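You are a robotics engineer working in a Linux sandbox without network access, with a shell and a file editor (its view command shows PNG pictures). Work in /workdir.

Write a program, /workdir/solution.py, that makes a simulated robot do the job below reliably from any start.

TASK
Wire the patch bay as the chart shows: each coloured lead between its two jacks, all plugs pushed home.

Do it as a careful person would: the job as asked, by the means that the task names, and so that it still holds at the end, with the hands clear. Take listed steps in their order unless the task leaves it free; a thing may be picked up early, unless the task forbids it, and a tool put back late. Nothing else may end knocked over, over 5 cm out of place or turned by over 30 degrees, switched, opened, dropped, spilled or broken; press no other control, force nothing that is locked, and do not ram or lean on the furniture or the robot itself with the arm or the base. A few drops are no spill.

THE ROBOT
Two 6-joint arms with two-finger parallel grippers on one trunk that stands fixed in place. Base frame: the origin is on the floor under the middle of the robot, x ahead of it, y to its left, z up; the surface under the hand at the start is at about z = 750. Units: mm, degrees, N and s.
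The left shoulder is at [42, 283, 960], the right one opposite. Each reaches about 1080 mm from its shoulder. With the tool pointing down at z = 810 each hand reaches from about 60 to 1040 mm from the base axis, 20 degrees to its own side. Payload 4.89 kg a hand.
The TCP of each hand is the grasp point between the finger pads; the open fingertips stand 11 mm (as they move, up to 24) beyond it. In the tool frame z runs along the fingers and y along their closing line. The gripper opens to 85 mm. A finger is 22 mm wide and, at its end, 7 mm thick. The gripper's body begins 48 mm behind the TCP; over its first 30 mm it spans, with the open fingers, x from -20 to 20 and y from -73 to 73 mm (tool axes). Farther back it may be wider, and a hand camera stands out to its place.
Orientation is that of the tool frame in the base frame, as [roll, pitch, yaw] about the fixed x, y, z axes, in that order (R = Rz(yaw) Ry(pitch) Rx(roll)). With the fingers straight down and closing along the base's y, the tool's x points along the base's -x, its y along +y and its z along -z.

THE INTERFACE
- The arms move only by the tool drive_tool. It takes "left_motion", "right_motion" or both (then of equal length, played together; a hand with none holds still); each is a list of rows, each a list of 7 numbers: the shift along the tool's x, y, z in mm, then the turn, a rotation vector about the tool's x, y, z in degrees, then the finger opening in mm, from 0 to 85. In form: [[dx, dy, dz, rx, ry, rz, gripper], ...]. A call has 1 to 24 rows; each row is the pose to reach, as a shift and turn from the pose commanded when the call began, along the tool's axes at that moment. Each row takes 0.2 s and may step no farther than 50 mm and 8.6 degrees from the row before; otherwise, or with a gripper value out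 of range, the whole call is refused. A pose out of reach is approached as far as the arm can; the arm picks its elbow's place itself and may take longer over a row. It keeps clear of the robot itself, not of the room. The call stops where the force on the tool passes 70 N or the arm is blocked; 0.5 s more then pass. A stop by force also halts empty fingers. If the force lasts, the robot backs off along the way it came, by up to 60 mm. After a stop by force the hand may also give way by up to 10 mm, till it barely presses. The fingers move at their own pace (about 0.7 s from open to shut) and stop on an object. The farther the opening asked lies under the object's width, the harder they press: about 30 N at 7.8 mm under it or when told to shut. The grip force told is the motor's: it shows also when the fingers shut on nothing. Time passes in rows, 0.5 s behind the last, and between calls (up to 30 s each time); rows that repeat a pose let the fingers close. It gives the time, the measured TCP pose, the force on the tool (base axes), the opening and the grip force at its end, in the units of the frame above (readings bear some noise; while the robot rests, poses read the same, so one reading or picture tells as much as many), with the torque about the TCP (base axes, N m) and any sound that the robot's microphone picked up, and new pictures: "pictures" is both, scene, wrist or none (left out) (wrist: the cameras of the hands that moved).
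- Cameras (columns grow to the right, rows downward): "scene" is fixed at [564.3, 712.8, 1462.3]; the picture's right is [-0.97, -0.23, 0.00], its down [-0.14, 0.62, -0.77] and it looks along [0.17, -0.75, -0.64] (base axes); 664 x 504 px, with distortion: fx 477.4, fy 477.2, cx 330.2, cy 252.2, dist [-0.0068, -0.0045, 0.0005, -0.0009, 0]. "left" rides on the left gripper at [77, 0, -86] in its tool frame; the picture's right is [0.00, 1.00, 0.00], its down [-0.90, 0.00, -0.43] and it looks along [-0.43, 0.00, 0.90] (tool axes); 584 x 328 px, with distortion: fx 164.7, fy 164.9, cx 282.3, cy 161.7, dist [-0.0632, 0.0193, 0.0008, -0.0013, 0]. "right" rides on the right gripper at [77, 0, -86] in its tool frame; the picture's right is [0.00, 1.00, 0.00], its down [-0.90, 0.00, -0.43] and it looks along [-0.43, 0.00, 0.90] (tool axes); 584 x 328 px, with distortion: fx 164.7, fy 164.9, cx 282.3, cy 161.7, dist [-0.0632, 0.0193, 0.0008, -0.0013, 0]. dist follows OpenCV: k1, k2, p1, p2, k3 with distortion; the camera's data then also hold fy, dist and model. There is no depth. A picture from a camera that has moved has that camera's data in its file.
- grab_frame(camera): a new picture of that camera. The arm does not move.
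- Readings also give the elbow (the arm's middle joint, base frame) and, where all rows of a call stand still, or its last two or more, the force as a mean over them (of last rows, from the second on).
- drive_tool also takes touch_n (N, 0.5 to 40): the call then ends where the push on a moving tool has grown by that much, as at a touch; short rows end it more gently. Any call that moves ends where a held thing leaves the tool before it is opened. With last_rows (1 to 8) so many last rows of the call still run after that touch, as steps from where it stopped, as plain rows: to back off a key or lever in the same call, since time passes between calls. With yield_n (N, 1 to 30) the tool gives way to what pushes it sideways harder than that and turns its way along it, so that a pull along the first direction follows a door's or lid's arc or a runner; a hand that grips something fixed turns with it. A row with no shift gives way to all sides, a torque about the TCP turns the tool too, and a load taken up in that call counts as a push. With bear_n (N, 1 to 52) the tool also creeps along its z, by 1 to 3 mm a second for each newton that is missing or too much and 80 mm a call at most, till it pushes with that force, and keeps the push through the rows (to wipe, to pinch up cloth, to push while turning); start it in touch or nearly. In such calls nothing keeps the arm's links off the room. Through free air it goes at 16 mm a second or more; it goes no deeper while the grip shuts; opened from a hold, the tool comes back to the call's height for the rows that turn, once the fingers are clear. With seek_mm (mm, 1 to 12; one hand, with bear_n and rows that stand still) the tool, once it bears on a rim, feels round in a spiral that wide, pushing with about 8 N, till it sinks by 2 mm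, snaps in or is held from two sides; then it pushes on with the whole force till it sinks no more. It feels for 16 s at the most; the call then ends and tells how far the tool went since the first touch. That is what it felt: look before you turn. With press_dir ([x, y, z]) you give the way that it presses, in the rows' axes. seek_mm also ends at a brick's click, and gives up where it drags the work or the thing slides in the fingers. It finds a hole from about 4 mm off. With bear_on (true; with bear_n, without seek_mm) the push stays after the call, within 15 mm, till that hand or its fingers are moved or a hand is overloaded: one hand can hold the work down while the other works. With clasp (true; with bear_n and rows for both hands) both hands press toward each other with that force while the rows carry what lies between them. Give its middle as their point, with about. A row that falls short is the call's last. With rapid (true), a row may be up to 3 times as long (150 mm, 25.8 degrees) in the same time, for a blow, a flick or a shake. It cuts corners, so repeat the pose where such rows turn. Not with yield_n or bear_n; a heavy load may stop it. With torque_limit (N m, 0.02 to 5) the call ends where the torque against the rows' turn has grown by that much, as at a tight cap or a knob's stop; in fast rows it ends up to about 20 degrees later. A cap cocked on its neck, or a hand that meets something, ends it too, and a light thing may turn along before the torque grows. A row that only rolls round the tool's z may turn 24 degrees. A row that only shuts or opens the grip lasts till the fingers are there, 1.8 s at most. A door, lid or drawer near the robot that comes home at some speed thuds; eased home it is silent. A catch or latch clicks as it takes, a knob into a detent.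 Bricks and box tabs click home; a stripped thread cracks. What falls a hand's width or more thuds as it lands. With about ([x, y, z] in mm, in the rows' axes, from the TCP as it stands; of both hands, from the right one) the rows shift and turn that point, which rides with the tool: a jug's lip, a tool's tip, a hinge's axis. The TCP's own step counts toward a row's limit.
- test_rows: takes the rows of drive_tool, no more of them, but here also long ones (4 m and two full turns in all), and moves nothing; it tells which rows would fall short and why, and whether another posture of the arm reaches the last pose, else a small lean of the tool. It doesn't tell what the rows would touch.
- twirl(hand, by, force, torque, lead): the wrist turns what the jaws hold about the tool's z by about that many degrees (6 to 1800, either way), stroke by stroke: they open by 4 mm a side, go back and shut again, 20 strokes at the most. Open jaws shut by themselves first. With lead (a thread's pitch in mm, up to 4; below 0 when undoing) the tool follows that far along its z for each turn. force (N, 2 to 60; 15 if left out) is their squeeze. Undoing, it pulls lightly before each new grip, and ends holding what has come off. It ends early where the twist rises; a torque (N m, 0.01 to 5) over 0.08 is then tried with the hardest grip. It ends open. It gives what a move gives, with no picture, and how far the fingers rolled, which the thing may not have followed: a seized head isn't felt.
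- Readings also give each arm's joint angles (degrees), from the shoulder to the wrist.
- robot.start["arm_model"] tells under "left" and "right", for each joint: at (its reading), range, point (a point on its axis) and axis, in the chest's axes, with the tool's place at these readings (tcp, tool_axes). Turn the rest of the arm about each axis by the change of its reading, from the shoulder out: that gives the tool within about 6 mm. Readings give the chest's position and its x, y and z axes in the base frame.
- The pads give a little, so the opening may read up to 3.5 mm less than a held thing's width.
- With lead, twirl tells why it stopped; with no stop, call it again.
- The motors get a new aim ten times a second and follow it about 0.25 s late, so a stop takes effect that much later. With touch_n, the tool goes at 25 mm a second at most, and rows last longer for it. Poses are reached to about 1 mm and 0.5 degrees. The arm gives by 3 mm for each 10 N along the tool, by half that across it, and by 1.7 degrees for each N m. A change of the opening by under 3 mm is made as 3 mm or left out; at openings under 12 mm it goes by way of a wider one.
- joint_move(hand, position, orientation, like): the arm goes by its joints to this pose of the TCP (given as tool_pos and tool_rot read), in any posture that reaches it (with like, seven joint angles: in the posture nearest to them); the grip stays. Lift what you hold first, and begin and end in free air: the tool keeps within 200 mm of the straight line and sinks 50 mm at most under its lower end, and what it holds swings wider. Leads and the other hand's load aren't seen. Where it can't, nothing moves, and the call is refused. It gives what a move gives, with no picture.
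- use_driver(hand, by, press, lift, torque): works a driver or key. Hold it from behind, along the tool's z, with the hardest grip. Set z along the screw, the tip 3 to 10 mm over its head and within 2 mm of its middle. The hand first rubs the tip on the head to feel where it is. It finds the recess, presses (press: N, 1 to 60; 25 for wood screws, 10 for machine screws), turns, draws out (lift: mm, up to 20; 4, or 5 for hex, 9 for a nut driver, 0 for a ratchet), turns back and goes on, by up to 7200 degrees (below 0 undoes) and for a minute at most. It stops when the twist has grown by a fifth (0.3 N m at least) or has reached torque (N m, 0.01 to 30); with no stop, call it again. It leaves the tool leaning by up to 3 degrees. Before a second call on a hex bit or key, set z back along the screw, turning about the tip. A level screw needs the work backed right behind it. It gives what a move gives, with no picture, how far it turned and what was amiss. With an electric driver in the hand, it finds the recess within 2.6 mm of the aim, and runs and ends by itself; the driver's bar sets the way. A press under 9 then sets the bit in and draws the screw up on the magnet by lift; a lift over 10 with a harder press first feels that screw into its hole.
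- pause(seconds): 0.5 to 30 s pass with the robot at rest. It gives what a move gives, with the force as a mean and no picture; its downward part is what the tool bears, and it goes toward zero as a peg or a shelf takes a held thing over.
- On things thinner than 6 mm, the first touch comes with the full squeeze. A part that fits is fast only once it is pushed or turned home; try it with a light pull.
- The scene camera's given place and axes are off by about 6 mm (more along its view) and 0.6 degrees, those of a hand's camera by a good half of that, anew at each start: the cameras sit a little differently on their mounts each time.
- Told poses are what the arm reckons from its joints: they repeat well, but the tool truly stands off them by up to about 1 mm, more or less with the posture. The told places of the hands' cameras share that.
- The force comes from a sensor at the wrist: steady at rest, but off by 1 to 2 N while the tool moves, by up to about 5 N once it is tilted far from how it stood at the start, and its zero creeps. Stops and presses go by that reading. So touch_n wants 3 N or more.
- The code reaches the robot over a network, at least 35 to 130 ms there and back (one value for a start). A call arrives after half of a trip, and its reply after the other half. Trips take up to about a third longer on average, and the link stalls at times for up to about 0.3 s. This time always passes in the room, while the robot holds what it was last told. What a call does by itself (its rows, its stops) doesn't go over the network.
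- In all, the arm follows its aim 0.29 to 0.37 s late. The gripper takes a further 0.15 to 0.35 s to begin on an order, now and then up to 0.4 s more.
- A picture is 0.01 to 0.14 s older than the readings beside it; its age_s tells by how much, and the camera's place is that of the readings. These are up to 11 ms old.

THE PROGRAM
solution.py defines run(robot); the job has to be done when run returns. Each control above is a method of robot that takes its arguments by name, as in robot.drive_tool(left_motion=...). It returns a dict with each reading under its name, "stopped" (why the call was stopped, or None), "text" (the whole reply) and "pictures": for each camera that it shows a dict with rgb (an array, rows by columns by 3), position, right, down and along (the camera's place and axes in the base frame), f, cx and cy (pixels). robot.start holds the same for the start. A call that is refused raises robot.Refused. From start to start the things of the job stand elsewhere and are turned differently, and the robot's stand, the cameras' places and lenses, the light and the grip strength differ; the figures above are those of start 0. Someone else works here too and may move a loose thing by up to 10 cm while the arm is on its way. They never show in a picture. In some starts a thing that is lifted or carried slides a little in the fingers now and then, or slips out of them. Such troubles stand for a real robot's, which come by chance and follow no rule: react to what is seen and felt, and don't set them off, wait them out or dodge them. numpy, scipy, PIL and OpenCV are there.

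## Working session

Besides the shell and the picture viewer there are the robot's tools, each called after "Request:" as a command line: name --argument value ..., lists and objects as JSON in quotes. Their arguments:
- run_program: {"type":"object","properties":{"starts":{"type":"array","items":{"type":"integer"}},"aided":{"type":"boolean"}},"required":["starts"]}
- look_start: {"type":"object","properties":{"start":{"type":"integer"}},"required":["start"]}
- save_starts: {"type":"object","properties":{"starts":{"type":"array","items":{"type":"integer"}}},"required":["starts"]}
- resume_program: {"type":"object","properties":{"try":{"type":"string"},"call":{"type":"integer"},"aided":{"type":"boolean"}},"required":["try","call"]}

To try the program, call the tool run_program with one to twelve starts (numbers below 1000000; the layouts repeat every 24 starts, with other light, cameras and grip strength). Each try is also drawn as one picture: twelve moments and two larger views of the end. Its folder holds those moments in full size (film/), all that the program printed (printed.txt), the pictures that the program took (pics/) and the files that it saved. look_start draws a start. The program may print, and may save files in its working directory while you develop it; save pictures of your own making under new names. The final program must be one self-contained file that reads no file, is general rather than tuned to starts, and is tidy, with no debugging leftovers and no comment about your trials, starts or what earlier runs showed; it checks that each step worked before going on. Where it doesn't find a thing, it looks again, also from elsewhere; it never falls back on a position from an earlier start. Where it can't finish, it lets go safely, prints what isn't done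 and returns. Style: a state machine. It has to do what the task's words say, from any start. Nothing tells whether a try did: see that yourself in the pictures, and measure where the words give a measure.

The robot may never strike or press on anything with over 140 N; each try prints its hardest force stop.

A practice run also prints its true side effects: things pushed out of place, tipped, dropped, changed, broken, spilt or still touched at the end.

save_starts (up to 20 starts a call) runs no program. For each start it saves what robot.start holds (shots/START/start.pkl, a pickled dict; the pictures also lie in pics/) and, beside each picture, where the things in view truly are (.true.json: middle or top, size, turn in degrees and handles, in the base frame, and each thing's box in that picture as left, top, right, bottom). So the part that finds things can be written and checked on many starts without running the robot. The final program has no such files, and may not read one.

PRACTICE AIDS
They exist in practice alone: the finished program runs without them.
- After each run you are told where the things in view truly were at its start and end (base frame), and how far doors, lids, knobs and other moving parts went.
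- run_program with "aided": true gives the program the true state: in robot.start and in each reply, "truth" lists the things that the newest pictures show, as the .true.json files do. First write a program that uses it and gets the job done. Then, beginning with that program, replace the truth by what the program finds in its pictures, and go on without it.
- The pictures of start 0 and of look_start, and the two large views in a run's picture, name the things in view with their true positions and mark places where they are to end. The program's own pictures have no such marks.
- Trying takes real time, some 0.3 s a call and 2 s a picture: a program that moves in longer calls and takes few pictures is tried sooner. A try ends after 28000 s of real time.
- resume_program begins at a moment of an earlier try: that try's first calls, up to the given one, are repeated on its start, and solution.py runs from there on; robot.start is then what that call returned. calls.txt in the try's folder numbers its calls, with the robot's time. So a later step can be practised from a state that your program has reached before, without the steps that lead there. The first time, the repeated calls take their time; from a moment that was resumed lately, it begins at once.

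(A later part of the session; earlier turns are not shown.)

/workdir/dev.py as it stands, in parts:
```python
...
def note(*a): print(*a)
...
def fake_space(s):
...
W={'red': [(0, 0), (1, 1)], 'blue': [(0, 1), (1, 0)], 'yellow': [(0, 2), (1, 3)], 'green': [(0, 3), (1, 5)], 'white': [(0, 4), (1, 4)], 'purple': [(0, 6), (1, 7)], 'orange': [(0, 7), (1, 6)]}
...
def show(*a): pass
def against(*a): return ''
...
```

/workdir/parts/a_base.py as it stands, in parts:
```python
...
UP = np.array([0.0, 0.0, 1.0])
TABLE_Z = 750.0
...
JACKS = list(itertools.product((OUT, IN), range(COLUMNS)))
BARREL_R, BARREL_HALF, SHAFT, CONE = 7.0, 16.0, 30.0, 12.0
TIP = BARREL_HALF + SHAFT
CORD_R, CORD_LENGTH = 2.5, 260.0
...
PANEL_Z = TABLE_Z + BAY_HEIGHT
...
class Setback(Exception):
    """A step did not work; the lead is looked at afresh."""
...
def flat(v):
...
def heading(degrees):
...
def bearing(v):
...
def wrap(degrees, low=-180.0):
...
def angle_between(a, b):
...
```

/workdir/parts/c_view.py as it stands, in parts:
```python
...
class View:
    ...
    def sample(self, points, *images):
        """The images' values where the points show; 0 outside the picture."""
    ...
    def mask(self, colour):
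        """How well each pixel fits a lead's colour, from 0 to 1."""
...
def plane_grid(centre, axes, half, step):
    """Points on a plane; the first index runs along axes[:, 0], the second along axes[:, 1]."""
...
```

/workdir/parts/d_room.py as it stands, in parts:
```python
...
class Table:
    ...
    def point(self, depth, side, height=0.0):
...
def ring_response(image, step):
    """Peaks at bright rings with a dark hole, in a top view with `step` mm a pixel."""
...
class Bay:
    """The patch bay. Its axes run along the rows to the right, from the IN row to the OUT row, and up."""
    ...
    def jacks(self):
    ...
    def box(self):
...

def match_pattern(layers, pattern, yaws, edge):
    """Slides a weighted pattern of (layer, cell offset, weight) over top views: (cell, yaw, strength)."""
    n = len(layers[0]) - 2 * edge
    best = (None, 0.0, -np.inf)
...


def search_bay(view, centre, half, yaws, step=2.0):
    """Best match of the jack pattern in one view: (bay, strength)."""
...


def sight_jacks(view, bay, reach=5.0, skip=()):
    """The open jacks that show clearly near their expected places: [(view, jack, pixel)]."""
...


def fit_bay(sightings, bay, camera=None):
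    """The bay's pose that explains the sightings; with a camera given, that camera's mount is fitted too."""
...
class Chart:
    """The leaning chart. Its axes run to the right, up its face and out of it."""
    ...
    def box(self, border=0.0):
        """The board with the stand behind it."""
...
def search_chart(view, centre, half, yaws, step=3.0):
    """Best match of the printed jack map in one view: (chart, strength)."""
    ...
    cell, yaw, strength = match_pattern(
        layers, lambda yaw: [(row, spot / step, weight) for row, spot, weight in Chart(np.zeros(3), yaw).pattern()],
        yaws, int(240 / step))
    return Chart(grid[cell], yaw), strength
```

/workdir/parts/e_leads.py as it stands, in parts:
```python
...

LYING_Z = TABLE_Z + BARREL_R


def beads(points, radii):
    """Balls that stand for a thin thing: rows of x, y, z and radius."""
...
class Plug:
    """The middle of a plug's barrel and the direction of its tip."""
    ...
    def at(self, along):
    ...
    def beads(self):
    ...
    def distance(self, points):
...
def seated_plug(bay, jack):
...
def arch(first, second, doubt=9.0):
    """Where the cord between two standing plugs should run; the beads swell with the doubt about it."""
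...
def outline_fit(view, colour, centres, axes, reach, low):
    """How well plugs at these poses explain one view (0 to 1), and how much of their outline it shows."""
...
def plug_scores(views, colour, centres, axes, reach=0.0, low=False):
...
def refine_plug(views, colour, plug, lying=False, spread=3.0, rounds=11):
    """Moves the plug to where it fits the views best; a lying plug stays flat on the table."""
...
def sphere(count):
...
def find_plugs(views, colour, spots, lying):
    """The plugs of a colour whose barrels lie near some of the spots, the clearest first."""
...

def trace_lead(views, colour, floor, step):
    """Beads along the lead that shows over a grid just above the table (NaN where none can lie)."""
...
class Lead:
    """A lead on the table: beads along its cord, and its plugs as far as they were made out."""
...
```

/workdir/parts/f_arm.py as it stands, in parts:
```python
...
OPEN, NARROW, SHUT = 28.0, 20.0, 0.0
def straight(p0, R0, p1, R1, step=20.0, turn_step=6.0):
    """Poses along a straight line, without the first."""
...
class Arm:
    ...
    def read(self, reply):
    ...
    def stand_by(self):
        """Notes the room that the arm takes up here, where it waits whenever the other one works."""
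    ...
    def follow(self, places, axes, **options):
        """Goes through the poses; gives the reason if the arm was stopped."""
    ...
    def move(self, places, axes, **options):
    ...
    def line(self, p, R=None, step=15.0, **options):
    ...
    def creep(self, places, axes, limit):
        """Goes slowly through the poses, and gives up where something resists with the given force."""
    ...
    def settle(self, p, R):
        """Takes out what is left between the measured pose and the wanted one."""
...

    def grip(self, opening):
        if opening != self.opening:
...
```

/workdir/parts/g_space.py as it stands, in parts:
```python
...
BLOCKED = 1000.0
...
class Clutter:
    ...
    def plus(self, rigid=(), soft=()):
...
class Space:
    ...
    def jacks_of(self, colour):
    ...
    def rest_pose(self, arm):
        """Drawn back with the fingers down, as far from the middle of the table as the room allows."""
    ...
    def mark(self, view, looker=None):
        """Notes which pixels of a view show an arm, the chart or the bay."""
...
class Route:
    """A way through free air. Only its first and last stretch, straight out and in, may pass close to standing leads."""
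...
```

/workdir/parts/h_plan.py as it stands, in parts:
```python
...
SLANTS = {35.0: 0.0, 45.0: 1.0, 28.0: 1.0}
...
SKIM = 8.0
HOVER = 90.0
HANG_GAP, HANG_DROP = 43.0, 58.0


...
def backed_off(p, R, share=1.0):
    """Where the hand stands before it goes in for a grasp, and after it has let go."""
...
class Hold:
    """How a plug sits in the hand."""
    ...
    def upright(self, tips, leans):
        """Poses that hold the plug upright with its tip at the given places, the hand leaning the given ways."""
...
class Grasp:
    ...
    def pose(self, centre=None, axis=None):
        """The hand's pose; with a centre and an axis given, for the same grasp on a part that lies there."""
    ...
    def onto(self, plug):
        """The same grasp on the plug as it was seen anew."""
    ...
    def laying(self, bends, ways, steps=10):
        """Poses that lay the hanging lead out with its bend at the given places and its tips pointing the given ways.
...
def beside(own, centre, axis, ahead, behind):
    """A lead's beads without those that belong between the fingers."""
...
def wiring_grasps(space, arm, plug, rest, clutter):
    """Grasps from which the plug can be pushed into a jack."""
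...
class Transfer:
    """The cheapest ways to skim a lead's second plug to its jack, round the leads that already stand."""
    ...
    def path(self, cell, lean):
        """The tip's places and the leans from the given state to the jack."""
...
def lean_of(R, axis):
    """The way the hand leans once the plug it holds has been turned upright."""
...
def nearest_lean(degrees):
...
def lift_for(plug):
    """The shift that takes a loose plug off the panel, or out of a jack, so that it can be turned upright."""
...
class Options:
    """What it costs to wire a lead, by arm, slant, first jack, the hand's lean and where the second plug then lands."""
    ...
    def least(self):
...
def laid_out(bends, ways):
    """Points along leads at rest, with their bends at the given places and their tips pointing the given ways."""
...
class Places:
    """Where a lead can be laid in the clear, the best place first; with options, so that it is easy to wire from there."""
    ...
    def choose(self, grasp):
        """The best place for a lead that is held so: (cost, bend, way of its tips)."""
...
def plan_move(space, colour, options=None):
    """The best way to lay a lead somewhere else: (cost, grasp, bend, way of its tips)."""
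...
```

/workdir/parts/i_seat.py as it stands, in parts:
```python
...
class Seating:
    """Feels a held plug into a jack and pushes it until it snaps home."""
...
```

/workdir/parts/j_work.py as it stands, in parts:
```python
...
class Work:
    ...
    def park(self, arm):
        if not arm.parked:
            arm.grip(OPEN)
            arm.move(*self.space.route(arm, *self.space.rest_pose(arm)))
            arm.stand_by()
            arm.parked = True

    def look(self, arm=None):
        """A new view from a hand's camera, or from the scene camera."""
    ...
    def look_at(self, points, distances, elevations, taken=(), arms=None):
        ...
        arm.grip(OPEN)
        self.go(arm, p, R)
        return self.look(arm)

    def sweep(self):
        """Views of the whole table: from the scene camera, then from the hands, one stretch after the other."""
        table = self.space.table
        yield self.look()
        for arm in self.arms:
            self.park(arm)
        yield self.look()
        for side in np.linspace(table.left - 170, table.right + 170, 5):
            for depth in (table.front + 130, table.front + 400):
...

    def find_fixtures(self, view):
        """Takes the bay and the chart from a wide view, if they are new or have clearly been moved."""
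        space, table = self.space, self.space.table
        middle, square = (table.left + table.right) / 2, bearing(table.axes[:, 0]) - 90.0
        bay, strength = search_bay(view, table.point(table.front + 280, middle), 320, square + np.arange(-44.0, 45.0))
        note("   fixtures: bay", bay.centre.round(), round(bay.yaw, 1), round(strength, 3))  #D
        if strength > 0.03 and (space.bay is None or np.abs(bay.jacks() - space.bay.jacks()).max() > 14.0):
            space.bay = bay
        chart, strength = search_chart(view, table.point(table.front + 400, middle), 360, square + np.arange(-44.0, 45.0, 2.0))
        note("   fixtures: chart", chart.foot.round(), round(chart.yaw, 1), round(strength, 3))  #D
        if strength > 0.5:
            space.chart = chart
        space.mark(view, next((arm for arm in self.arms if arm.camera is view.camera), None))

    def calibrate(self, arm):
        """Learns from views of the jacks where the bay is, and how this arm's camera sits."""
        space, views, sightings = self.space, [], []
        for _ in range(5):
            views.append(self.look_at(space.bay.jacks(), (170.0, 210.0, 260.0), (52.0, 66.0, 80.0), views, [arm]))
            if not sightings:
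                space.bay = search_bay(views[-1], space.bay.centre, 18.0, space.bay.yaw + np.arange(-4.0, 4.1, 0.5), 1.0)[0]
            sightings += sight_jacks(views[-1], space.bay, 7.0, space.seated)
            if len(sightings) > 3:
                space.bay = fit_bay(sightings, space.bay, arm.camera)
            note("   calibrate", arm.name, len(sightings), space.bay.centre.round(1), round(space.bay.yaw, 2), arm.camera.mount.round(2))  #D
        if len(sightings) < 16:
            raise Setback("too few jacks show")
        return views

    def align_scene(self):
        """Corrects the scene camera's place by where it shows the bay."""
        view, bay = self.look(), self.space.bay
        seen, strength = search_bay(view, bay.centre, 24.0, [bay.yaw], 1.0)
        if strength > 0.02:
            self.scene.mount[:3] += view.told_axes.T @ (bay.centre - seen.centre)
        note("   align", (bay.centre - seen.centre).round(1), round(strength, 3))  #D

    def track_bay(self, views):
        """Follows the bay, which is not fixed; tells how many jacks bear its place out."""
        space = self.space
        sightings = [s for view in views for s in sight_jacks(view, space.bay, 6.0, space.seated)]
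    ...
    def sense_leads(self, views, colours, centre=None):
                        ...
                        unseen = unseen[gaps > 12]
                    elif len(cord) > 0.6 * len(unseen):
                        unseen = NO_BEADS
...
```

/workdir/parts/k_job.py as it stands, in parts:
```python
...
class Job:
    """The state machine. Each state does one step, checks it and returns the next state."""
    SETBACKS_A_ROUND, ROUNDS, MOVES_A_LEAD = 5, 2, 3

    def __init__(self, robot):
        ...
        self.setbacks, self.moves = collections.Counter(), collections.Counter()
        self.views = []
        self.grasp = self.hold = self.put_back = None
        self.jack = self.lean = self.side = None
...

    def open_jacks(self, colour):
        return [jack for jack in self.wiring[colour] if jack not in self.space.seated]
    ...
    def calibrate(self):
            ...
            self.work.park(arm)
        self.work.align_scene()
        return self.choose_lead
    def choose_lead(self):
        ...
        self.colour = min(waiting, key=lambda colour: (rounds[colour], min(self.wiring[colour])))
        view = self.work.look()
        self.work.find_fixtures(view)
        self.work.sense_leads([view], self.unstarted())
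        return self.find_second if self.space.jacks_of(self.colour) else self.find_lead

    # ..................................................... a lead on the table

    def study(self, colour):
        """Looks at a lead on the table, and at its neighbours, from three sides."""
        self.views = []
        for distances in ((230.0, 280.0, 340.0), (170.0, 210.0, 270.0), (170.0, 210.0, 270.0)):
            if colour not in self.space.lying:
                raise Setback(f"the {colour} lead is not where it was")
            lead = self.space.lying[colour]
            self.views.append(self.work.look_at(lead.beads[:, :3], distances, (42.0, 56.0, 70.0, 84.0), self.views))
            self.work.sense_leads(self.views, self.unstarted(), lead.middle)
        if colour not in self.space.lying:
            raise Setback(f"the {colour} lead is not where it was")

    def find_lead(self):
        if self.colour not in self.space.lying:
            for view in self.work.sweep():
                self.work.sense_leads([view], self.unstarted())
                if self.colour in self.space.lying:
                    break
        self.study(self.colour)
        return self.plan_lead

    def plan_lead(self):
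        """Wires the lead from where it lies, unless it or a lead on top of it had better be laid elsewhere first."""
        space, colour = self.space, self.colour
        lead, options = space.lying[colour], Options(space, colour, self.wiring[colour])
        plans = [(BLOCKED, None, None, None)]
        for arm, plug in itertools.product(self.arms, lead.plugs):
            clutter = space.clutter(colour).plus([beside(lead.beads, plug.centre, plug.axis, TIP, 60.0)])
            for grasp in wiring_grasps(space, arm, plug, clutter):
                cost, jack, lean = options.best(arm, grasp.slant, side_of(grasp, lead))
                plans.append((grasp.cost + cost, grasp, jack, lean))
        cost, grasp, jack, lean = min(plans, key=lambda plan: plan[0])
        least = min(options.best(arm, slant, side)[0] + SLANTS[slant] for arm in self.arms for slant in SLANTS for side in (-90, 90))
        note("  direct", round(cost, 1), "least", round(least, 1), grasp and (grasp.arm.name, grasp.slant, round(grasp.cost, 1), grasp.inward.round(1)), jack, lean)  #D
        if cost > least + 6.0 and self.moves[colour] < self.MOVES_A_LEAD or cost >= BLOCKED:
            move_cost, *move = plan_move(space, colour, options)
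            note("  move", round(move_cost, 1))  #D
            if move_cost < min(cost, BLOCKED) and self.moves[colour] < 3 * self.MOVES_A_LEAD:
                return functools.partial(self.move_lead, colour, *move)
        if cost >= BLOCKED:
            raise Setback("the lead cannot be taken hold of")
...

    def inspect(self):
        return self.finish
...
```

```bash
cd /workdir; python3 - <<'E'
def edit(f):
    global s,name
    name=f; s=open(f).read()
def save(): open(name,'w').write(s)
def sub(a,b):
    global s
    assert s.count(a)==1,(a[:60],s.count(a)); s=s.replace(a,b)
def between(a,b,new):
    global s
    i=s.index(a); j=s.index(b,i) if b else len(s); s=s[:i]+new+s[j:]

edit('parts/d_room.py')
between('def search_bay(','def sight_jacks(','''def search_bay(view, centre, half, yaws, seated, step=2.0):
    """Best match in one view of the open jacks and the plugs that are seated: (bay, strength)."""
    grid = plane_grid(flat(centre) + UP * PANEL_Z, np.eye(3), (half + 180, half + 180), step)
    grey, clear = view.sample(grid, view.grey, view.clear)
    layers = {None: np.clip(ring_response(grey, step), -0.02, 0.1) * (cv2.erode(clear, np.ones((9, 9))) > 0.9)}
    layers.update({colour: 0.05 * view.sample(grid + UP * BARREL_HALF, view.mask(colour)) for colour in seated.values()})

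    def pattern(yaw):
        return [(seated.get(jack), place / step, 1 / len(JACKS)) for jack, place in zip(JACKS, Bay(np.zeros(3), yaw).jacks())]

    layers = {key: cv2.GaussianBlur(layer, (0, 0), 0.8) for key, layer in layers.items()}
    cell, yaw, strength = match_pattern(layers, len(grid), pattern, yaws, int(180 / step))
    return Bay(grid[cell], yaw), strength


''')
sub('def match_pattern(layers, pattern, yaws, edge):','def match_pattern(layers, size, pattern, yaws, edge):')
sub('n = len(layers[0]) - 2 * edge','n = size - 2 * edge')
sub('''        layers, lambda yaw: [(row, spot / step, weight) for row, spot, weight in Chart(np.zeros(3), yaw).pattern()],
        yaws, int(240 / step))''','''        layers, len(grid), lambda yaw: [(row, spot / step, weight) for row, spot, weight in Chart(np.zeros(3), yaw).pattern()],
        yaws, int(240 / step))''')
save()

edit('parts/e_leads.py')
sub('def trace_lead(','''def hanging_plug(view, colour, held):
    """The second plug of a lead that hangs from an upright one, or None if it does not hang as it should."""
    offsets = plane_grid(np.zeros(3), np.eye(3), (70, 70), 5.0).reshape(-1, 3)
    offsets = offsets[np.abs(np.linalg.norm(offsets, axis=1) - 46.0) < 24.0]
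    centres = np.concatenate([held.centre + offsets - UP * (HANG_DROP + more) for more in (-12.0, 0.0, 12.0)])
    best = np.argmax(plug_scores([view], colour, centres, np.tile(-UP, (len(centres), 1)), 3.5))
    plug = refine_plug([view], colour, Plug(centres[best], -UP), spread=2.0)
    note("   hanging", (plug.centre - held.centre).round(), round(angle_between(plug.axis, -UP)), round(plug.score, 2))  #D
    return plug if plug.score > 0.35 and angle_between(plug.axis, -UP) < 45.0 else None


def standing_plugs(views, colour, bay, anchor):
    """Plugs that stand on the panel, or in a jack's mouth, near a seated one."""
    spots = anchor.centre + np.mgrid[-110:111:4.0, -110:111:4.0, -4:45:4.0].reshape(3, -1).T
    plugs = find_plugs(views, colour, spots[anchor.distance(spots) > 12.0], False)
    note("   second", [(p.centre - anchor.centre).round().tolist() + [round(p.score, 2), round(angle_between(p.axis, -UP))] for p in plugs])  #D
    return [plug for plug in plugs if anchor.distance(plug.centre) > 11.0 and angle_between(plug.axis, -UP) < 60.0
            and bay.box().distance(plug.at(TIP)) < 22.0]


def trace_lead(''')
sub('LYING_Z = TABLE_Z + BARREL_R\n','LYING_Z = TABLE_Z + BARREL_R\nHANG_GAP, HANG_DROP = 43.0, 58.0\n')
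save()
edit('parts/h_plan.py'); sub('HANG_GAP, HANG_DROP = 43.0, 58.0\n',''); save()

edit('parts/j_work.py')
between('    def go(','    def look(','''    def go(self, arm, p, R, load=None):
        """Takes one arm through free air, with the other out of its way."""
        for other in self.arms:
            if other is not arm:
                self.park(other)
        arm.move(*Route(self.space, arm, p, R, load).poses(0.55 if load else 1.0))

    def park(self, arm):
        if not arm.parked:
            arm.move(*Route(self.space, arm, *self.space.rest_pose(arm), None).poses(1.0))
            arm.grip(OPEN)
            arm.stand_by()
            arm.parked = True

    def overview(self):
        """A view from the scene camera with both arms drawn back."""
        for arm in sorted(self.arms, key=lambda arm: arm.p[2]):
            self.park(arm)
        return self.look()

''')
sub('''        arm.grip(OPEN)
        self.go(arm, p, R)
        return self.look(arm)
''','''        self.go(arm, p, R)
        arm.grip(OPEN)
        return self.look(arm)
''')
sub('''        yield self.look()
        for arm in self.arms:
            self.park(arm)
        yield self.look()
''','''        yield self.overview()
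        yield self.look()
''')
between('    def find_fixtures(','    def track_bay(','''    def find_fixtures(self, view):
        """Takes the chart and the bay from a wide view; tells whether the bay is new or has been moved."""
        space, table = self.space, self.space.table
        middle, square = (table.left + table.right) / 2, bearing(table.axes[:, 0]) - 90.0
        chart, strength = search_chart(view, table.point(table.front + 400, middle), 360, square + np.arange(-44.0, 45.0, 2.0))
        note("   fixtures: chart", chart.foot.round(), round(chart.yaw, 1), round(strength, 3))  #D
        if strength > 0.5:
            space.chart = chart
        bay, strength = search_bay(view, table.point(table.front + 280, middle), 320, square + np.arange(-44.0, 45.0), space.seated)
        before = search_bay(view, space.bay.centre, 8.0, [space.bay.yaw], space.seated)[1] if space.bay else 0.0
        note("   fixtures: bay", bay.centre.round(), round(bay.yaw, 1), round(strength, 3), round(before, 3))  #D
        moved = strength > max(0.025, 1.08 * before) and (space.bay is None or np.abs(bay.jacks() - space.bay.jacks()).max() > 12.0)
        if moved:
            space.bay = bay
        space.mark(view, next((arm for arm in self.arms if arm.camera is view.camera), None))
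        return moved

    def view_bay(self, count, taken=(), arms=None):
        views = list(taken)
        for _ in range(count):
            views.append(self.look_at(self.space.bay.jacks(), (170.0, 210.0, 260.0, 320.0), (52.0, 66.0, 80.0), views, arms))
        return views

    def locate_bay(self, arms=None):
        """Finds the bay's exact place with a hand's camera; gives the views taken."""
        space, views = self.space, self.view_bay(2, arms=arms)
        bay, strength = max((search_bay(view, space.bay.centre, 56.0, space.bay.yaw + np.arange(-4.0, 4.1, 0.5), space.seated, 1.0)
                             for view in views), key=lambda match: match[1])
        note("   locate", (bay.centre - space.bay.centre).round(1), round(bay.yaw - space.bay.yaw, 1), round(strength, 3))  #D
        if strength < 0.03:
            raise Setback("the bay is not where it seemed to be")
        space.bay = bay
        self.track_bay(views)
        return views

    def calibrate(self, arm):
        """Learns from views of the jacks how this arm's camera sits."""
        space, views = self.space, self.view_bay(3, self.locate_bay([arm]), [arm])
        for _ in range(2):
            sightings = [sighting for view in views for sighting in sight_jacks(view, space.bay, 7.0, space.seated)]
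            if len(sightings) < 16:
                raise Setback("too few jacks show")
            space.bay = fit_bay(sightings, space.bay, arm.camera)
            note("   calibrate", arm.name, len(sightings), space.bay.centre.round(1), round(space.bay.yaw, 2), arm.camera.mount.round(2))  #D

    def align_scene(self):
        """Corrects the scene camera's place by where it shows the bay."""
        view, bay = self.overview(), self.space.bay
        seen, strength = search_bay(view, bay.centre, 24.0, [bay.yaw], self.space.seated, 1.0)
        if strength > 0.02:
            self.scene.mount[:3] += view.told_axes.T @ (bay.centre - seen.centre)
        note("   align", (bay.centre - seen.centre).round(1), round(strength, 3))  #D

''')
sub('''"""Follows the bay, which is not fixed; tells how many jacks bear its place out."""''','''"""Follows the bay, which is not fixed, by the jacks that the views show."""''')
sub('''            space.bay = bay
        return len(sightings)
''','''            space.bay = bay
''')
sub('elif len(cord) > 0.6 * len(unseen):','elif len(cord) > 0.6 * len(unseen) and (plugs or not close):')
save()

edit('parts/k_job.py')
between('    SETBACKS_A_ROUND','    def open_jacks','''    SETBACKS_A_ROUND, ROUNDS, MOVES_A_LEAD = 8, 2, 3

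    def __init__(self, robot):
        self.work = Work(robot)
        self.space, self.arms = self.work.space, self.work.arms
        self.wiring = {}
        self.colour = self.options = self.jack = self.lean = None
        self.grasp = self.hold = self.carried = None
        self.views = []
        self.setbacks, self.moves, self.regrips = collections.Counter(), collections.Counter(), collections.Counter()
        self.seatings = collections.defaultdict(list)

    def run(self):
        state = self.survey
        while state is not None:
            note("STATE", getattr(state, "func", state).__name__, self.colour)  #D
            try:
                state = state()
            except Setback as setback:
                note("SETBACK", setback)  #D
                self.setbacks[self.colour] += 1
                state = self.recover if self.setbacks[self.colour] < 2 * self.ROUNDS * self.SETBACKS_A_ROUND else self.finish

''')
sub('''        for arm in self.arms:
            self.work.park(arm)
        self.work.align_scene()''','''        self.work.align_scene()''')
sub('''        view = self.work.look()
        self.work.find_fixtures(view)
        self.work.sense_leads([view], self.unstarted())
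        return self.find_second if self.space.jacks_of(self.colour) else self.find_lead
''','''        view = self.work.overview()
        moved = self.work.find_fixtures(view)
        self.work.sense_leads([view], self.unstarted())
        if moved:
            self.work.locate_bay()
        self.options = Options(self.space, self.colour, self.wiring[self.colour], self.seatings[self.colour])
        if not self.space.jacks_of(self.colour):
            return self.find_lead
        return self.find_second if self.regrips[self.colour] < 2 else self.unplug
''')
between('    def study(','    def inspect(','''    def study(self, colour):
        """Looks at a lead on the table, and at its neighbours, from three sides."""
        self.views = []
        near, low = (170.0, 210.0, 270.0), (42.0, 56.0, 70.0, 84.0)
        for distances, elevations in (((230.0, 280.0, 340.0), (58.0, 70.0, 84.0)), (near, low), (near, low)):
            lead = self.space.lying[colour]
            self.views.append(self.work.look_at(lead.beads[:, :3], distances, elevations, self.views))
            self.work.sense_leads(self.views, self.unstarted(), lead.middle)
            if colour not in self.space.lying:
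                raise Setback(f"the {colour} lead is not where it was")

    def find_lead(self):
        if self.colour not in self.space.lying:
            for view in self.work.sweep():
                self.work.sense_leads([view], self.unstarted())
                if self.colour in self.space.lying:
                    break
            else:
                raise Setback(f"the {self.colour} lead is nowhere to be seen")
        self.study(self.colour)
        return self.plan_lead

    def plan_lead(self):
        """Wires the lead from where it lies, unless it had better be laid elsewhere first."""
        space, colour, options = self.space, self.colour, self.options
        lead, plans = space.lying[colour], [(BLOCKED, None)]
        for arm, plug in itertools.product(self.arms, lead.plugs):
            clutter = space.clutter(colour).plus([beside(lead.beads, plug.centre, plug.axis, TIP, 60.0)])
            plans += [(grasp.cost + options.best(arm, grasp.slant, grasp.side)[0], grasp)
                      for grasp in wiring_grasps(space, arm, plug, lead.rest(plug), clutter)]
        cost, grasp = min(plans, key=lambda plan: plan[0])
        note("  direct", round(cost, 1), "least", round(options.least(), 1), len(lead.plugs), "plugs", grasp and (grasp.arm.name, grasp.slant, round(grasp.cost, 1), round(grasp.side), options.best(grasp.arm, grasp.slant, grasp.side)))  #D
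        if grasp is None or cost > options.least() + 5.0 and self.moves[colour] < self.MOVES_A_LEAD:
            move_cost, *move = plan_move(space, colour, options)
            note("  move", round(move_cost, 1))  #D
            if move_cost < cost + 2.0 and move_cost < BLOCKED and self.moves[colour] < 3 * self.MOVES_A_LEAD:
                return functools.partial(self.move_lead, colour, *move)
        return functools.partial(self.take_first, grasp) if grasp else self.clear_neighbour

    def clear_neighbour(self):
        """Lays the lead that is most in the way somewhere else."""
        tree = cKDTree(self.space.lying[self.colour].beads[:, :3])
        nearness = {colour: np.sum(tree.query(lead.beads[:, :3])[0] < 45.0) for colour, lead in self.space.lying.items()}
        for colour in sorted(nearness, key=nearness.get, reverse=True):
            if colour != self.colour and nearness[colour] and self.moves[colour] < 2 * self.MOVES_A_LEAD:
                self.study(colour)
                cost, *move = plan_move(self.space, colour)
                if cost < BLOCKED:
                    return functools.partial(self.move_lead, colour, *move)
        raise Setback("the lead cannot be taken hold of")

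    def pinch(self, grasp, colour):
        """Goes in, with a last look on the way, and shuts the fingers."""
        arm, (p, R) = grasp.arm, grasp.pose()
        self.work.go(arm, backed_off(p, R), R)
        arm.grip(grasp.opening)
        view = self.work.look(arm)
        if grasp.plug:
            lying = grasp.plug.centre[2] < LYING_Z + 0.1
            plug = refine_plug([view, *self.views], colour, grasp.plug, lying, 2.0) if self.views else grasp.plug
            (fit,), (shown,) = outline_fit(view, colour, plug.centre[None], plug.axis[None], 2.5, lying)
            note("   last look", (plug.centre - grasp.plug.centre).round(1), round(angle_between(plug.axis, grasp.plug.axis), 1), round(fit, 2), round(shown, 2), "|", against(plug, view, colour))  #D
            if shown > 0.5 and fit < 0.2 * shown or np.linalg.norm(plug.centre - grasp.plug.centre) > 7.0:
                raise Setback("the plug is not where it was")
            grasp = grasp.onto(plug)
            p, R = grasp.pose()
        elif view.sample(grasp.centre + 3.0 * sphere(20), view.mask(colour)).max() < 0.5:
            raise Setback("the cord is not where it was")
        self.grasp = grasp
        arm.creep([backed_off(p, R, share) for share in (0.85, 0.65, 0.45, 0.3, 0.15, 0.0)], [R] * 6, 8.0)
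        arm.settle(p, R)
        arm.grip(SHUT)
        note("   width", arm.width, arm.reply[arm.name + "_grasp_force"], (arm.p - p).round(1), arm.force.round(1))  #D
        low, high = (10.0, 16.0) if grasp.plug else (1.2, 7.0)
        if not low < arm.width < high:
            raise Setback(f"the fingers stopped at {arm.width:.0f} mm")
        self.hold = Hold(grasp.slant, grasp.depth)

    def pick_up(self, grasp, colour):
        self.pinch(grasp, colour)
        self.carried = colour
        del self.space.lying[colour]
        grasp.arm.line(grasp.arm.p + 30.0 * UP, step=8.0)

    def lay_down(self, bend, way):
        grasp, arm = self.grasp, self.grasp.arm
        places, axes = grasp.laying(bend, way, 20)
        self.work.go(arm, places[0], axes[0], grasp.load)
        self.work.look(arm)  #D
        arm.move(places[1:-1], axes[1:-1])
        arm.follow(*straight(arm.p, arm.R, places[-1], axes[-1], 4.0), touch_n=6.0)
        self.space.lying[self.carried] = Lead(beads(laid_out(bend, way), CORD_R))
        self.let_go(OPEN)

    def let_go(self, opening):
        arm = self.grasp.arm
        self.grasp = self.hold = self.carried = None
        arm.grip(opening)
        arm.line(backed_off(arm.p, arm.R), step=12.0)

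    def move_lead(self, colour, grasp, bend, way):
        note("  grasp", colour, grasp.arm.name, "plug" if grasp.plug else f"cord {grasp.length:.0f}", grasp.slant, grasp.mirrored, round(grasp.cost, 1), grasp.centre.round(), "to", bend.round(), round(bearing(way)))  #D
        self.moves[colour] += 1
        self.pick_up(grasp, colour)
        self.lay_down(bend, way)
        return self.find_lead

    def take_first(self, grasp):
        self.pick_up(grasp, self.colour)
        return self.bring_first

    def bring_first(self):
        """Turns the held plug upright in front of the bay, sees how the lead hangs, and takes it over its jack."""
        grasp, arm, bay = self.grasp, self.grasp.arm, self.space.bay
        _, jack, lean = self.options.best(arm, grasp.slant, grasp.side)
        shifts = np.array(list(itertools.product((-70.0, 0.0, 70.0, 140.0), (-130.0, -180.0, -240.0), (60.0, 120.0, 180.0))))
        p, R = self.hold.upright(bay.jack(jack) + shifts @ bay.axes.T, lean)
        cost = self.space.cost(arm, p, R, arm.span, self.space.clutter(strict=True), 16.0, grasp.load)
        self.work.go(arm, p[np.argmin(cost + np.linalg.norm(shifts, axis=1) / 300)], R, grasp.load)
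        arm.wait(1.0)
        held = self.hold.plug(arm)
        view = self.work.look(arm)
        note("   in hand", against(held, view, self.colour))  #D
        loose = hanging_plug(view, self.colour, held)
        if loose is None:
            raise Setback("the lead does not hang freely")
        self.grasp = grasp = dataclasses.replace(grasp, rest=grasp.pose()[1] @ arm.R.T @ flat(loose.centre - held.centre))
        cost, self.jack, self.lean = self.options.best(arm, grasp.slant, grasp.side)
        note("   side", round(grasp.side), round(cost, 1), self.jack, wrap(self.lean - bay.yaw).round())  #D
        if cost > self.options.least() + 20.0:
            raise Setback("the lead hangs the wrong way round")
        self.work.go(arm, *self.hold.upright(bay.jack(self.jack) + HOVER * UP, self.lean), grasp.load)
        arm.wait(1.0)
        return self.seat_plug

    # ........................................................ plugs on the bay

    def seat_plug(self):
        arm, space = self.grasp.arm, self.space
        self.work.track_bay([self.work.look(arm)])
        p, R = self.hold.upright(space.bay.jack(self.jack) + SKIM * UP, self.lean)
        arm.creep(*straight(arm.p, arm.R, p, R, 5.0), 9.0)
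        view = self.work.look(arm)
        note("   in hand", against(self.hold.plug(arm), view, self.colour))  #D
        self.work.track_bay([view])
        Seating(arm, self.hold, space.bay.jack(self.jack), self.lean).run()
        space.seated[self.jack] = self.colour
        space.loose.pop(self.colour, None)
        if self.open_jacks(self.colour):
            space.loose[self.colour] = Plug(space.bay.jack(self.jack) + HANG_GAP * heading(self.lean + self.grasp.side) + TIP * UP, -UP)
            self.seatings[self.colour].append((self.jack, self.lean))
            self.regrips[self.colour] = 0
        self.let_go(NARROW)
        self.work.look(arm)  #D
        return self.find_second if self.open_jacks(self.colour) else self.choose_lead

    def find_second(self):
        """Finds the loose plug of a lead whose other plug is home."""
        space, colour = self.space, self.colour
        self.regrips[colour] += 1
        self.views = []
        for count in range(1, 6):
            anchor = seated_plug(space.bay, space.jacks_of(colour)[0])
            plug = space.loose.get(colour, anchor)
            points = np.concatenate([plug.at(np.array([-30.0, 0.0, 30.0])), anchor.centre[None]])
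            self.views.append(self.work.look_at(points, (170.0, 200.0, 240.0, 290.0), (28.0, 40.0, 52.0), self.views))
            self.work.track_bay(self.views)
            found = standing_plugs(self.views, colour, space.bay, anchor) if count > 1 else []
            if found:
                note("     ", against(found[0], self.views[-1], colour))  #D
                steady = np.linalg.norm(found[0].centre - plug.centre) < 4.0 and angle_between(found[0].axis, plug.axis) < 10.0
                space.loose[colour] = found[0]
                show(self.views, space)  #D
                if steady and count > 2 and found[0].score > 0.45:
                    return self.take_second
        self.regrips[colour] += 1
        raise Setback("the loose plug does not stand on the panel")

    def take_second(self):
        """Takes the loose plug and skims it to its jack."""
        space, colour = self.space, self.colour
        plug, anchor, self.jack = space.loose[colour], space.jacks_of(colour)[0], self.open_jacks(colour)[0]
        first, others = seated_plug(space.bay, anchor), space.clutter(colour)
        clutter = others.plus([first.beads()[:6]], [beside(arch(first, plug), plug.centre, plug.axis, TIP, 50.0)])
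        lifted = plug.centre + lift_for(plug)
        transfers = functools.lru_cache(maxsize=None)(lambda arm, slant: Transfer(space, arm, Hold(slant, 9.0), anchor, self.jack, others))
        plans = [(self.options.least() + 30.0, None, None, None)]
        for arm in self.arms:
            for grasp in wiring_grasps(space, arm, plug, first.centre - plug.centre, clutter):
                transfer = transfers(arm, grasp.slant)
                state = transfer.cell(lifted), nearest_lean(lean_of(grasp.pose()[1], plug.axis))
                plans.append((grasp.cost + transfer.to_go[state] + 2.0 * arm.parked, grasp, transfer, state))
        cost, grasp, transfer, state = min(plans, key=lambda plan: plan[0])
        if grasp is None:
            note("  second plans", sorted(round(p[0], 1) for p in plans)[:3])  #D
            self.regrips[colour] += 1
            raise Setback("the loose plug cannot be brought to its jack")
        tips, leans = transfer.path(*state)
        note("  second plan", round(cost, 1), grasp.arm.name, grasp.slant, round(grasp.cost, 1), grasp.opening, "leans", wrap(leans - space.bay.yaw).round().astype(int).tolist(), ((tips - space.bay.jack(anchor)) @ space.bay.axes)[:, :2].round().astype(int).tolist())  #D
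        self.pinch(grasp, colour)
        arm, self.lean = grasp.arm, leans[-1]
        arm.line(arm.p + lift_for(plug), step=5.0)
        places, axes = self.hold.upright(tips, leans)
        poses = [straight(*a, *b, 8.0, 5.0) for a, b in itertools.pairwise([(arm.p, arm.R), *zip(places, axes)])]
        arm.creep(*map(np.concatenate, zip(*poses)), 10.0)
        return self.seat_plug

    def unplug(self):
        """Draws the seated plug out again, so that the loose one hangs free and can be set down afresh."""
        space, colour = self.space, self.colour
        jack, lean = self.seatings[colour][-1]
        plug, clutter = seated_plug(space.bay, jack), space.clutter(colour)
        rest = flat(space.loose[colour].centre - plug.centre)
        grasps = [grasp for arm in self.arms for grasp in wiring_grasps(space, arm, plug, rest, clutter)]
        if not grasps:
            raise Setback("the seated plug cannot be taken hold of")
        grasp = min(grasps, key=lambda g: g.cost + angle_between(-g.inward, heading(lean)) / 10 + self.options.best(g.arm, g.slant, g.side)[0])
        self.views = []
        self.pinch(grasp, colour)
        arm = grasp.arm
        arm.line(arm.p + (SHAFT + SKIM) * UP, step=3.0)
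        note("   pulled", arm.force.round(1), arm.width)  #D
        if arm.width < 10.0:
            raise Setback("the plug did not come out")
        del space.seated[jack], space.loose[colour]
        self.carried = colour
        arm.line(arm.p + HOVER * UP)
        return self.bring_first

    # ................................................................ the end

    def recover(self):
        """Puts down what the hand holds and draws back, so that the lead can be looked at afresh."""
        if self.carried and self.grasp.arm.width > 1.2 and self.setbacks[self.colour] != self.last_recovery + 1:
            self.last_recovery = self.setbacks[self.colour]
            arm = self.grasp.arm
            if self.space.bay.box().distance(self.hold.plug(arm).at(TIP)) < HOVER:
                arm.line(arm.p + (PANEL_Z + HOVER + TIP - self.hold.plug(arm).centre[2]) * UP, step=8.0)
            cost, bend, way = Places(self.space, self.carried, self.options if self.carried == self.colour else None).choose(self.grasp)
            if cost < BLOCKED:
                self.lay_down(bend, way)
        if self.grasp is not None:
            self.let_go(OPEN)
        if self.wiring:
            return self.choose_lead
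        return self.survey if self.setbacks[None] < 3 else self.finish

''')
sub("        self.views = []\n        self.setbacks,","        self.views, self.last_recovery = [], -2\n        self.setbacks,")
save()
edit('parts/f_arm.py')
sub('    def grip(','''    def wait(self, seconds):
        self.read(self.robot.pause(seconds=seconds))

    def grip(''')
save()
E
sed -i 's/58 \* *//; s/bay=search_bay(V,\(.*\),1\.))\[0\]/bay=search_bay(V,\1,1.),{})[0]/' dev.py; grep -n search_bay dev.py; python3 build.py
cat > tmp/t_seq.py <<'E'
from dev import *
for s in map(int,sys.argv[1:]):
    sp,V,w=fake_space(s)
    for a in sp.arms: a.stand_by()
    out=[]
    t=time.time()
    for c,j in W.items():
        o=Options(sp,c,j,[])
        b=min(((o.best(a,sl,side)[0]+SLANTS[sl],a.name[0],sl,side,*o.best(a,sl,side)[1:]) for a in sp.arms for sl in SLANTS for side in (-90,90)),key=lambda x:x[0])
        out.append(f"{c[0]}:{b[0]:.0f}{b[1]}{b[2]:.0f} {'OI'[b[4][0]]}{wrap(b[5]-sp.bay.yaw):.0f}{'+' if b[3]>0 else '-'}")
        for k in j: sp.seated[k]=c
    print(s,' | '.join(out),round(time.time()-t))
E
(./py tmp/t_seq.py 0 1 2 3 4 5 6 7 8 9 10 11 > tmp/o1.txt 2>&1 &  ./py tmp/t_seq.py 12 13 14 15 16 17 18 19 20 21 22 23 > tmp/o2.txt 2>&1; wait); cat tmp/o1.txt tmp/o2.txt
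```

```text
19:    sp.bay=search_bay(V,T.point(T.front+280,(T.left+T.right)/2),300,bearing(T.axes[:,0])-90+np.arange(-35,36,1.),{})[0]
2242 lines
0 r:2l35 I-151- | b:10r35 O14- | y:2r35 O14- | g:3r35 O29- | w:16r45 I-61- | p:2r35 O14- | o:7r28 O29- 3
1 r:2l35 I-158- | b:13r35 I-113+ | y:2r35 O7- | g:4r35 I22+ | w:15r45 I-113+ | p:2r35 O-23- | o:12r28 O37- 3
2 r:2l35 I-160- | b:11r35 I-145- | y:2r35 O-10- | g:6r35 I-10+ | w:18r45 I-115+ | p:3r28 O-25- | o:33r35 O-55+ 3
3 r:2l35 I-158- | b:5l35 O37- | y:2l35 O22- | g:3l35 I22+ | w:7l35 O97- | p:2l35 O22- | o:7l35 O22- 3
4 r:2l35 I-160- | b:11r35 I-145- | y:2r35 O-10- | g:6r35 I-10+ | w:18r45 I-115+ | p:2r35 O-25- | o:19r28 O5- 3
5 r:2l35 I-166- | b:9r35 I-151- | y:2r35 O-16- | g:13r35 I-31+ | w:26r45 O-31- | p:5r28 O-31- | o:35r35 O-61+ 3
6 r:2l35 I-160- | b:11l35 I-160- | y:2r35 O5- | g:6r35 I-10+ | w:18r45 I-115+ | p:2r35 O-25- | o:20r28 O5- 3
7 r:2l35 I-161- | b:11r35 I-146- | y:2r35 O-11- | g:9r35 I-11+ | w:24r45 O-11+ | p:2r35 O-11- | o:22r28 O-11+ 3
8 r:2l35 I-148- | b:9r35 O17- | y:2r35 O17- | g:2r35 O32- | w:16r45 I-118+ | p:2r35 O-28- | o:19r28 O62- 3
9 r:2l35 I-155- | b:12l35 I-155- | y:2r35 O-5- | g:8r35 I-5+ | w:20r45 O-5+ | p:3r28 O-20- | o:31r35 O-50+ 3
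10 r:2l35 I-158- | b:10r35 I-158- | y:2r35 O7- | g:6r35 I7+ | w:16r45 I-113+ | p:2r35 O-23- | o:16r45 I-113+ 3
11 r:2l35 I-153- | b:8r35 I-153- | y:2r35 O-18- | g:15r35 I-33+ | w:27r45 O-33- | p:3r35 O-33- | o:28r28 O-33+ 3
12 r:2l35 O-155+ | b:13r35 I-125+ | y:2r35 O10- | g:4r35 I25+ | w:17r35 I-110+ | p:2r35 O25- | o:6r35 O25- 3
13 r:2l35 O-146+ | b:9r35 I-146- | y:2r35 O-11- | g:6r35 I-11+ | w:19r45 I-116+ | p:3r28 O-11- | o:31r35 O-56+ 3
14 r:2l35 I-155- | b:9r35 I-155- | y:2r35 O-5- | g:6r35 I10+ | w:16r35 I-110+ | p:2r35 O-20- | o:17r28 O10- 3
15 r:2l35 I-160- | b:7r35 O20- | y:2r35 O20- | g:4r35 I20+ | w:16r45 I-115+ | p:3r28 O-25- | o:29r35 O-55+ 3
16 r:2l35 I-154- | b:9l35 I-154- | y:2r35 O11- | g:5r35 I26+ | w:17r35 I-109+ | p:2r35 O26- | o:5r35 O26- 3
17 r:2l35 I-149- | b:9r35 O16- | y:2r35 O16- | g:2r35 O31- | w:16r45 I-119+ | p:2r35 O31- | o:6r35 O31- 3
18 r:2l35 I-148- | b:8r35 I-148- | y:2r35 O2- | g:7r35 I2+ | w:19r45 I-118+ | p:3r28 O-13- | o:35r35 O-58+ 3
19 r:2l35 I-148- | b:8r35 I-148- | y:2r35 O2- | g:7r35 I-13+ | w:19r45 I-118+ | p:2r35 O2- | o:16r35 O2- 3
20 r:2l35 I-151- | b:12l35 I-151- | y:2r35 O-1- | g:5r35 I14+ | w:17r35 I-106+ | p:3r28 O-16- | o:25r28 O-31+ 3
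21 r:2l35 I-156- | b:12l35 I-156- | y:2r35 O9- | g:5r35 I24+ | w:16r35 I-111+ | p:3r28 O-21- | o:14r28 O24- 3
22 r:2l35 I-152- | b:13r35 I-122+ | y:2r35 O-2- | g:5r35 I13+ | w:16r35 I-107+ | p:3r28 O-17- | o:26r28 O-32+ 3
23 r:2l35 I-156- | b:14r35 I-111+ | y:2r35 O-21- | g:8r35 I-6+ | w:21r45 O-6+ | p:2r35 O-21- | o:17r35 I-111+ 3
```

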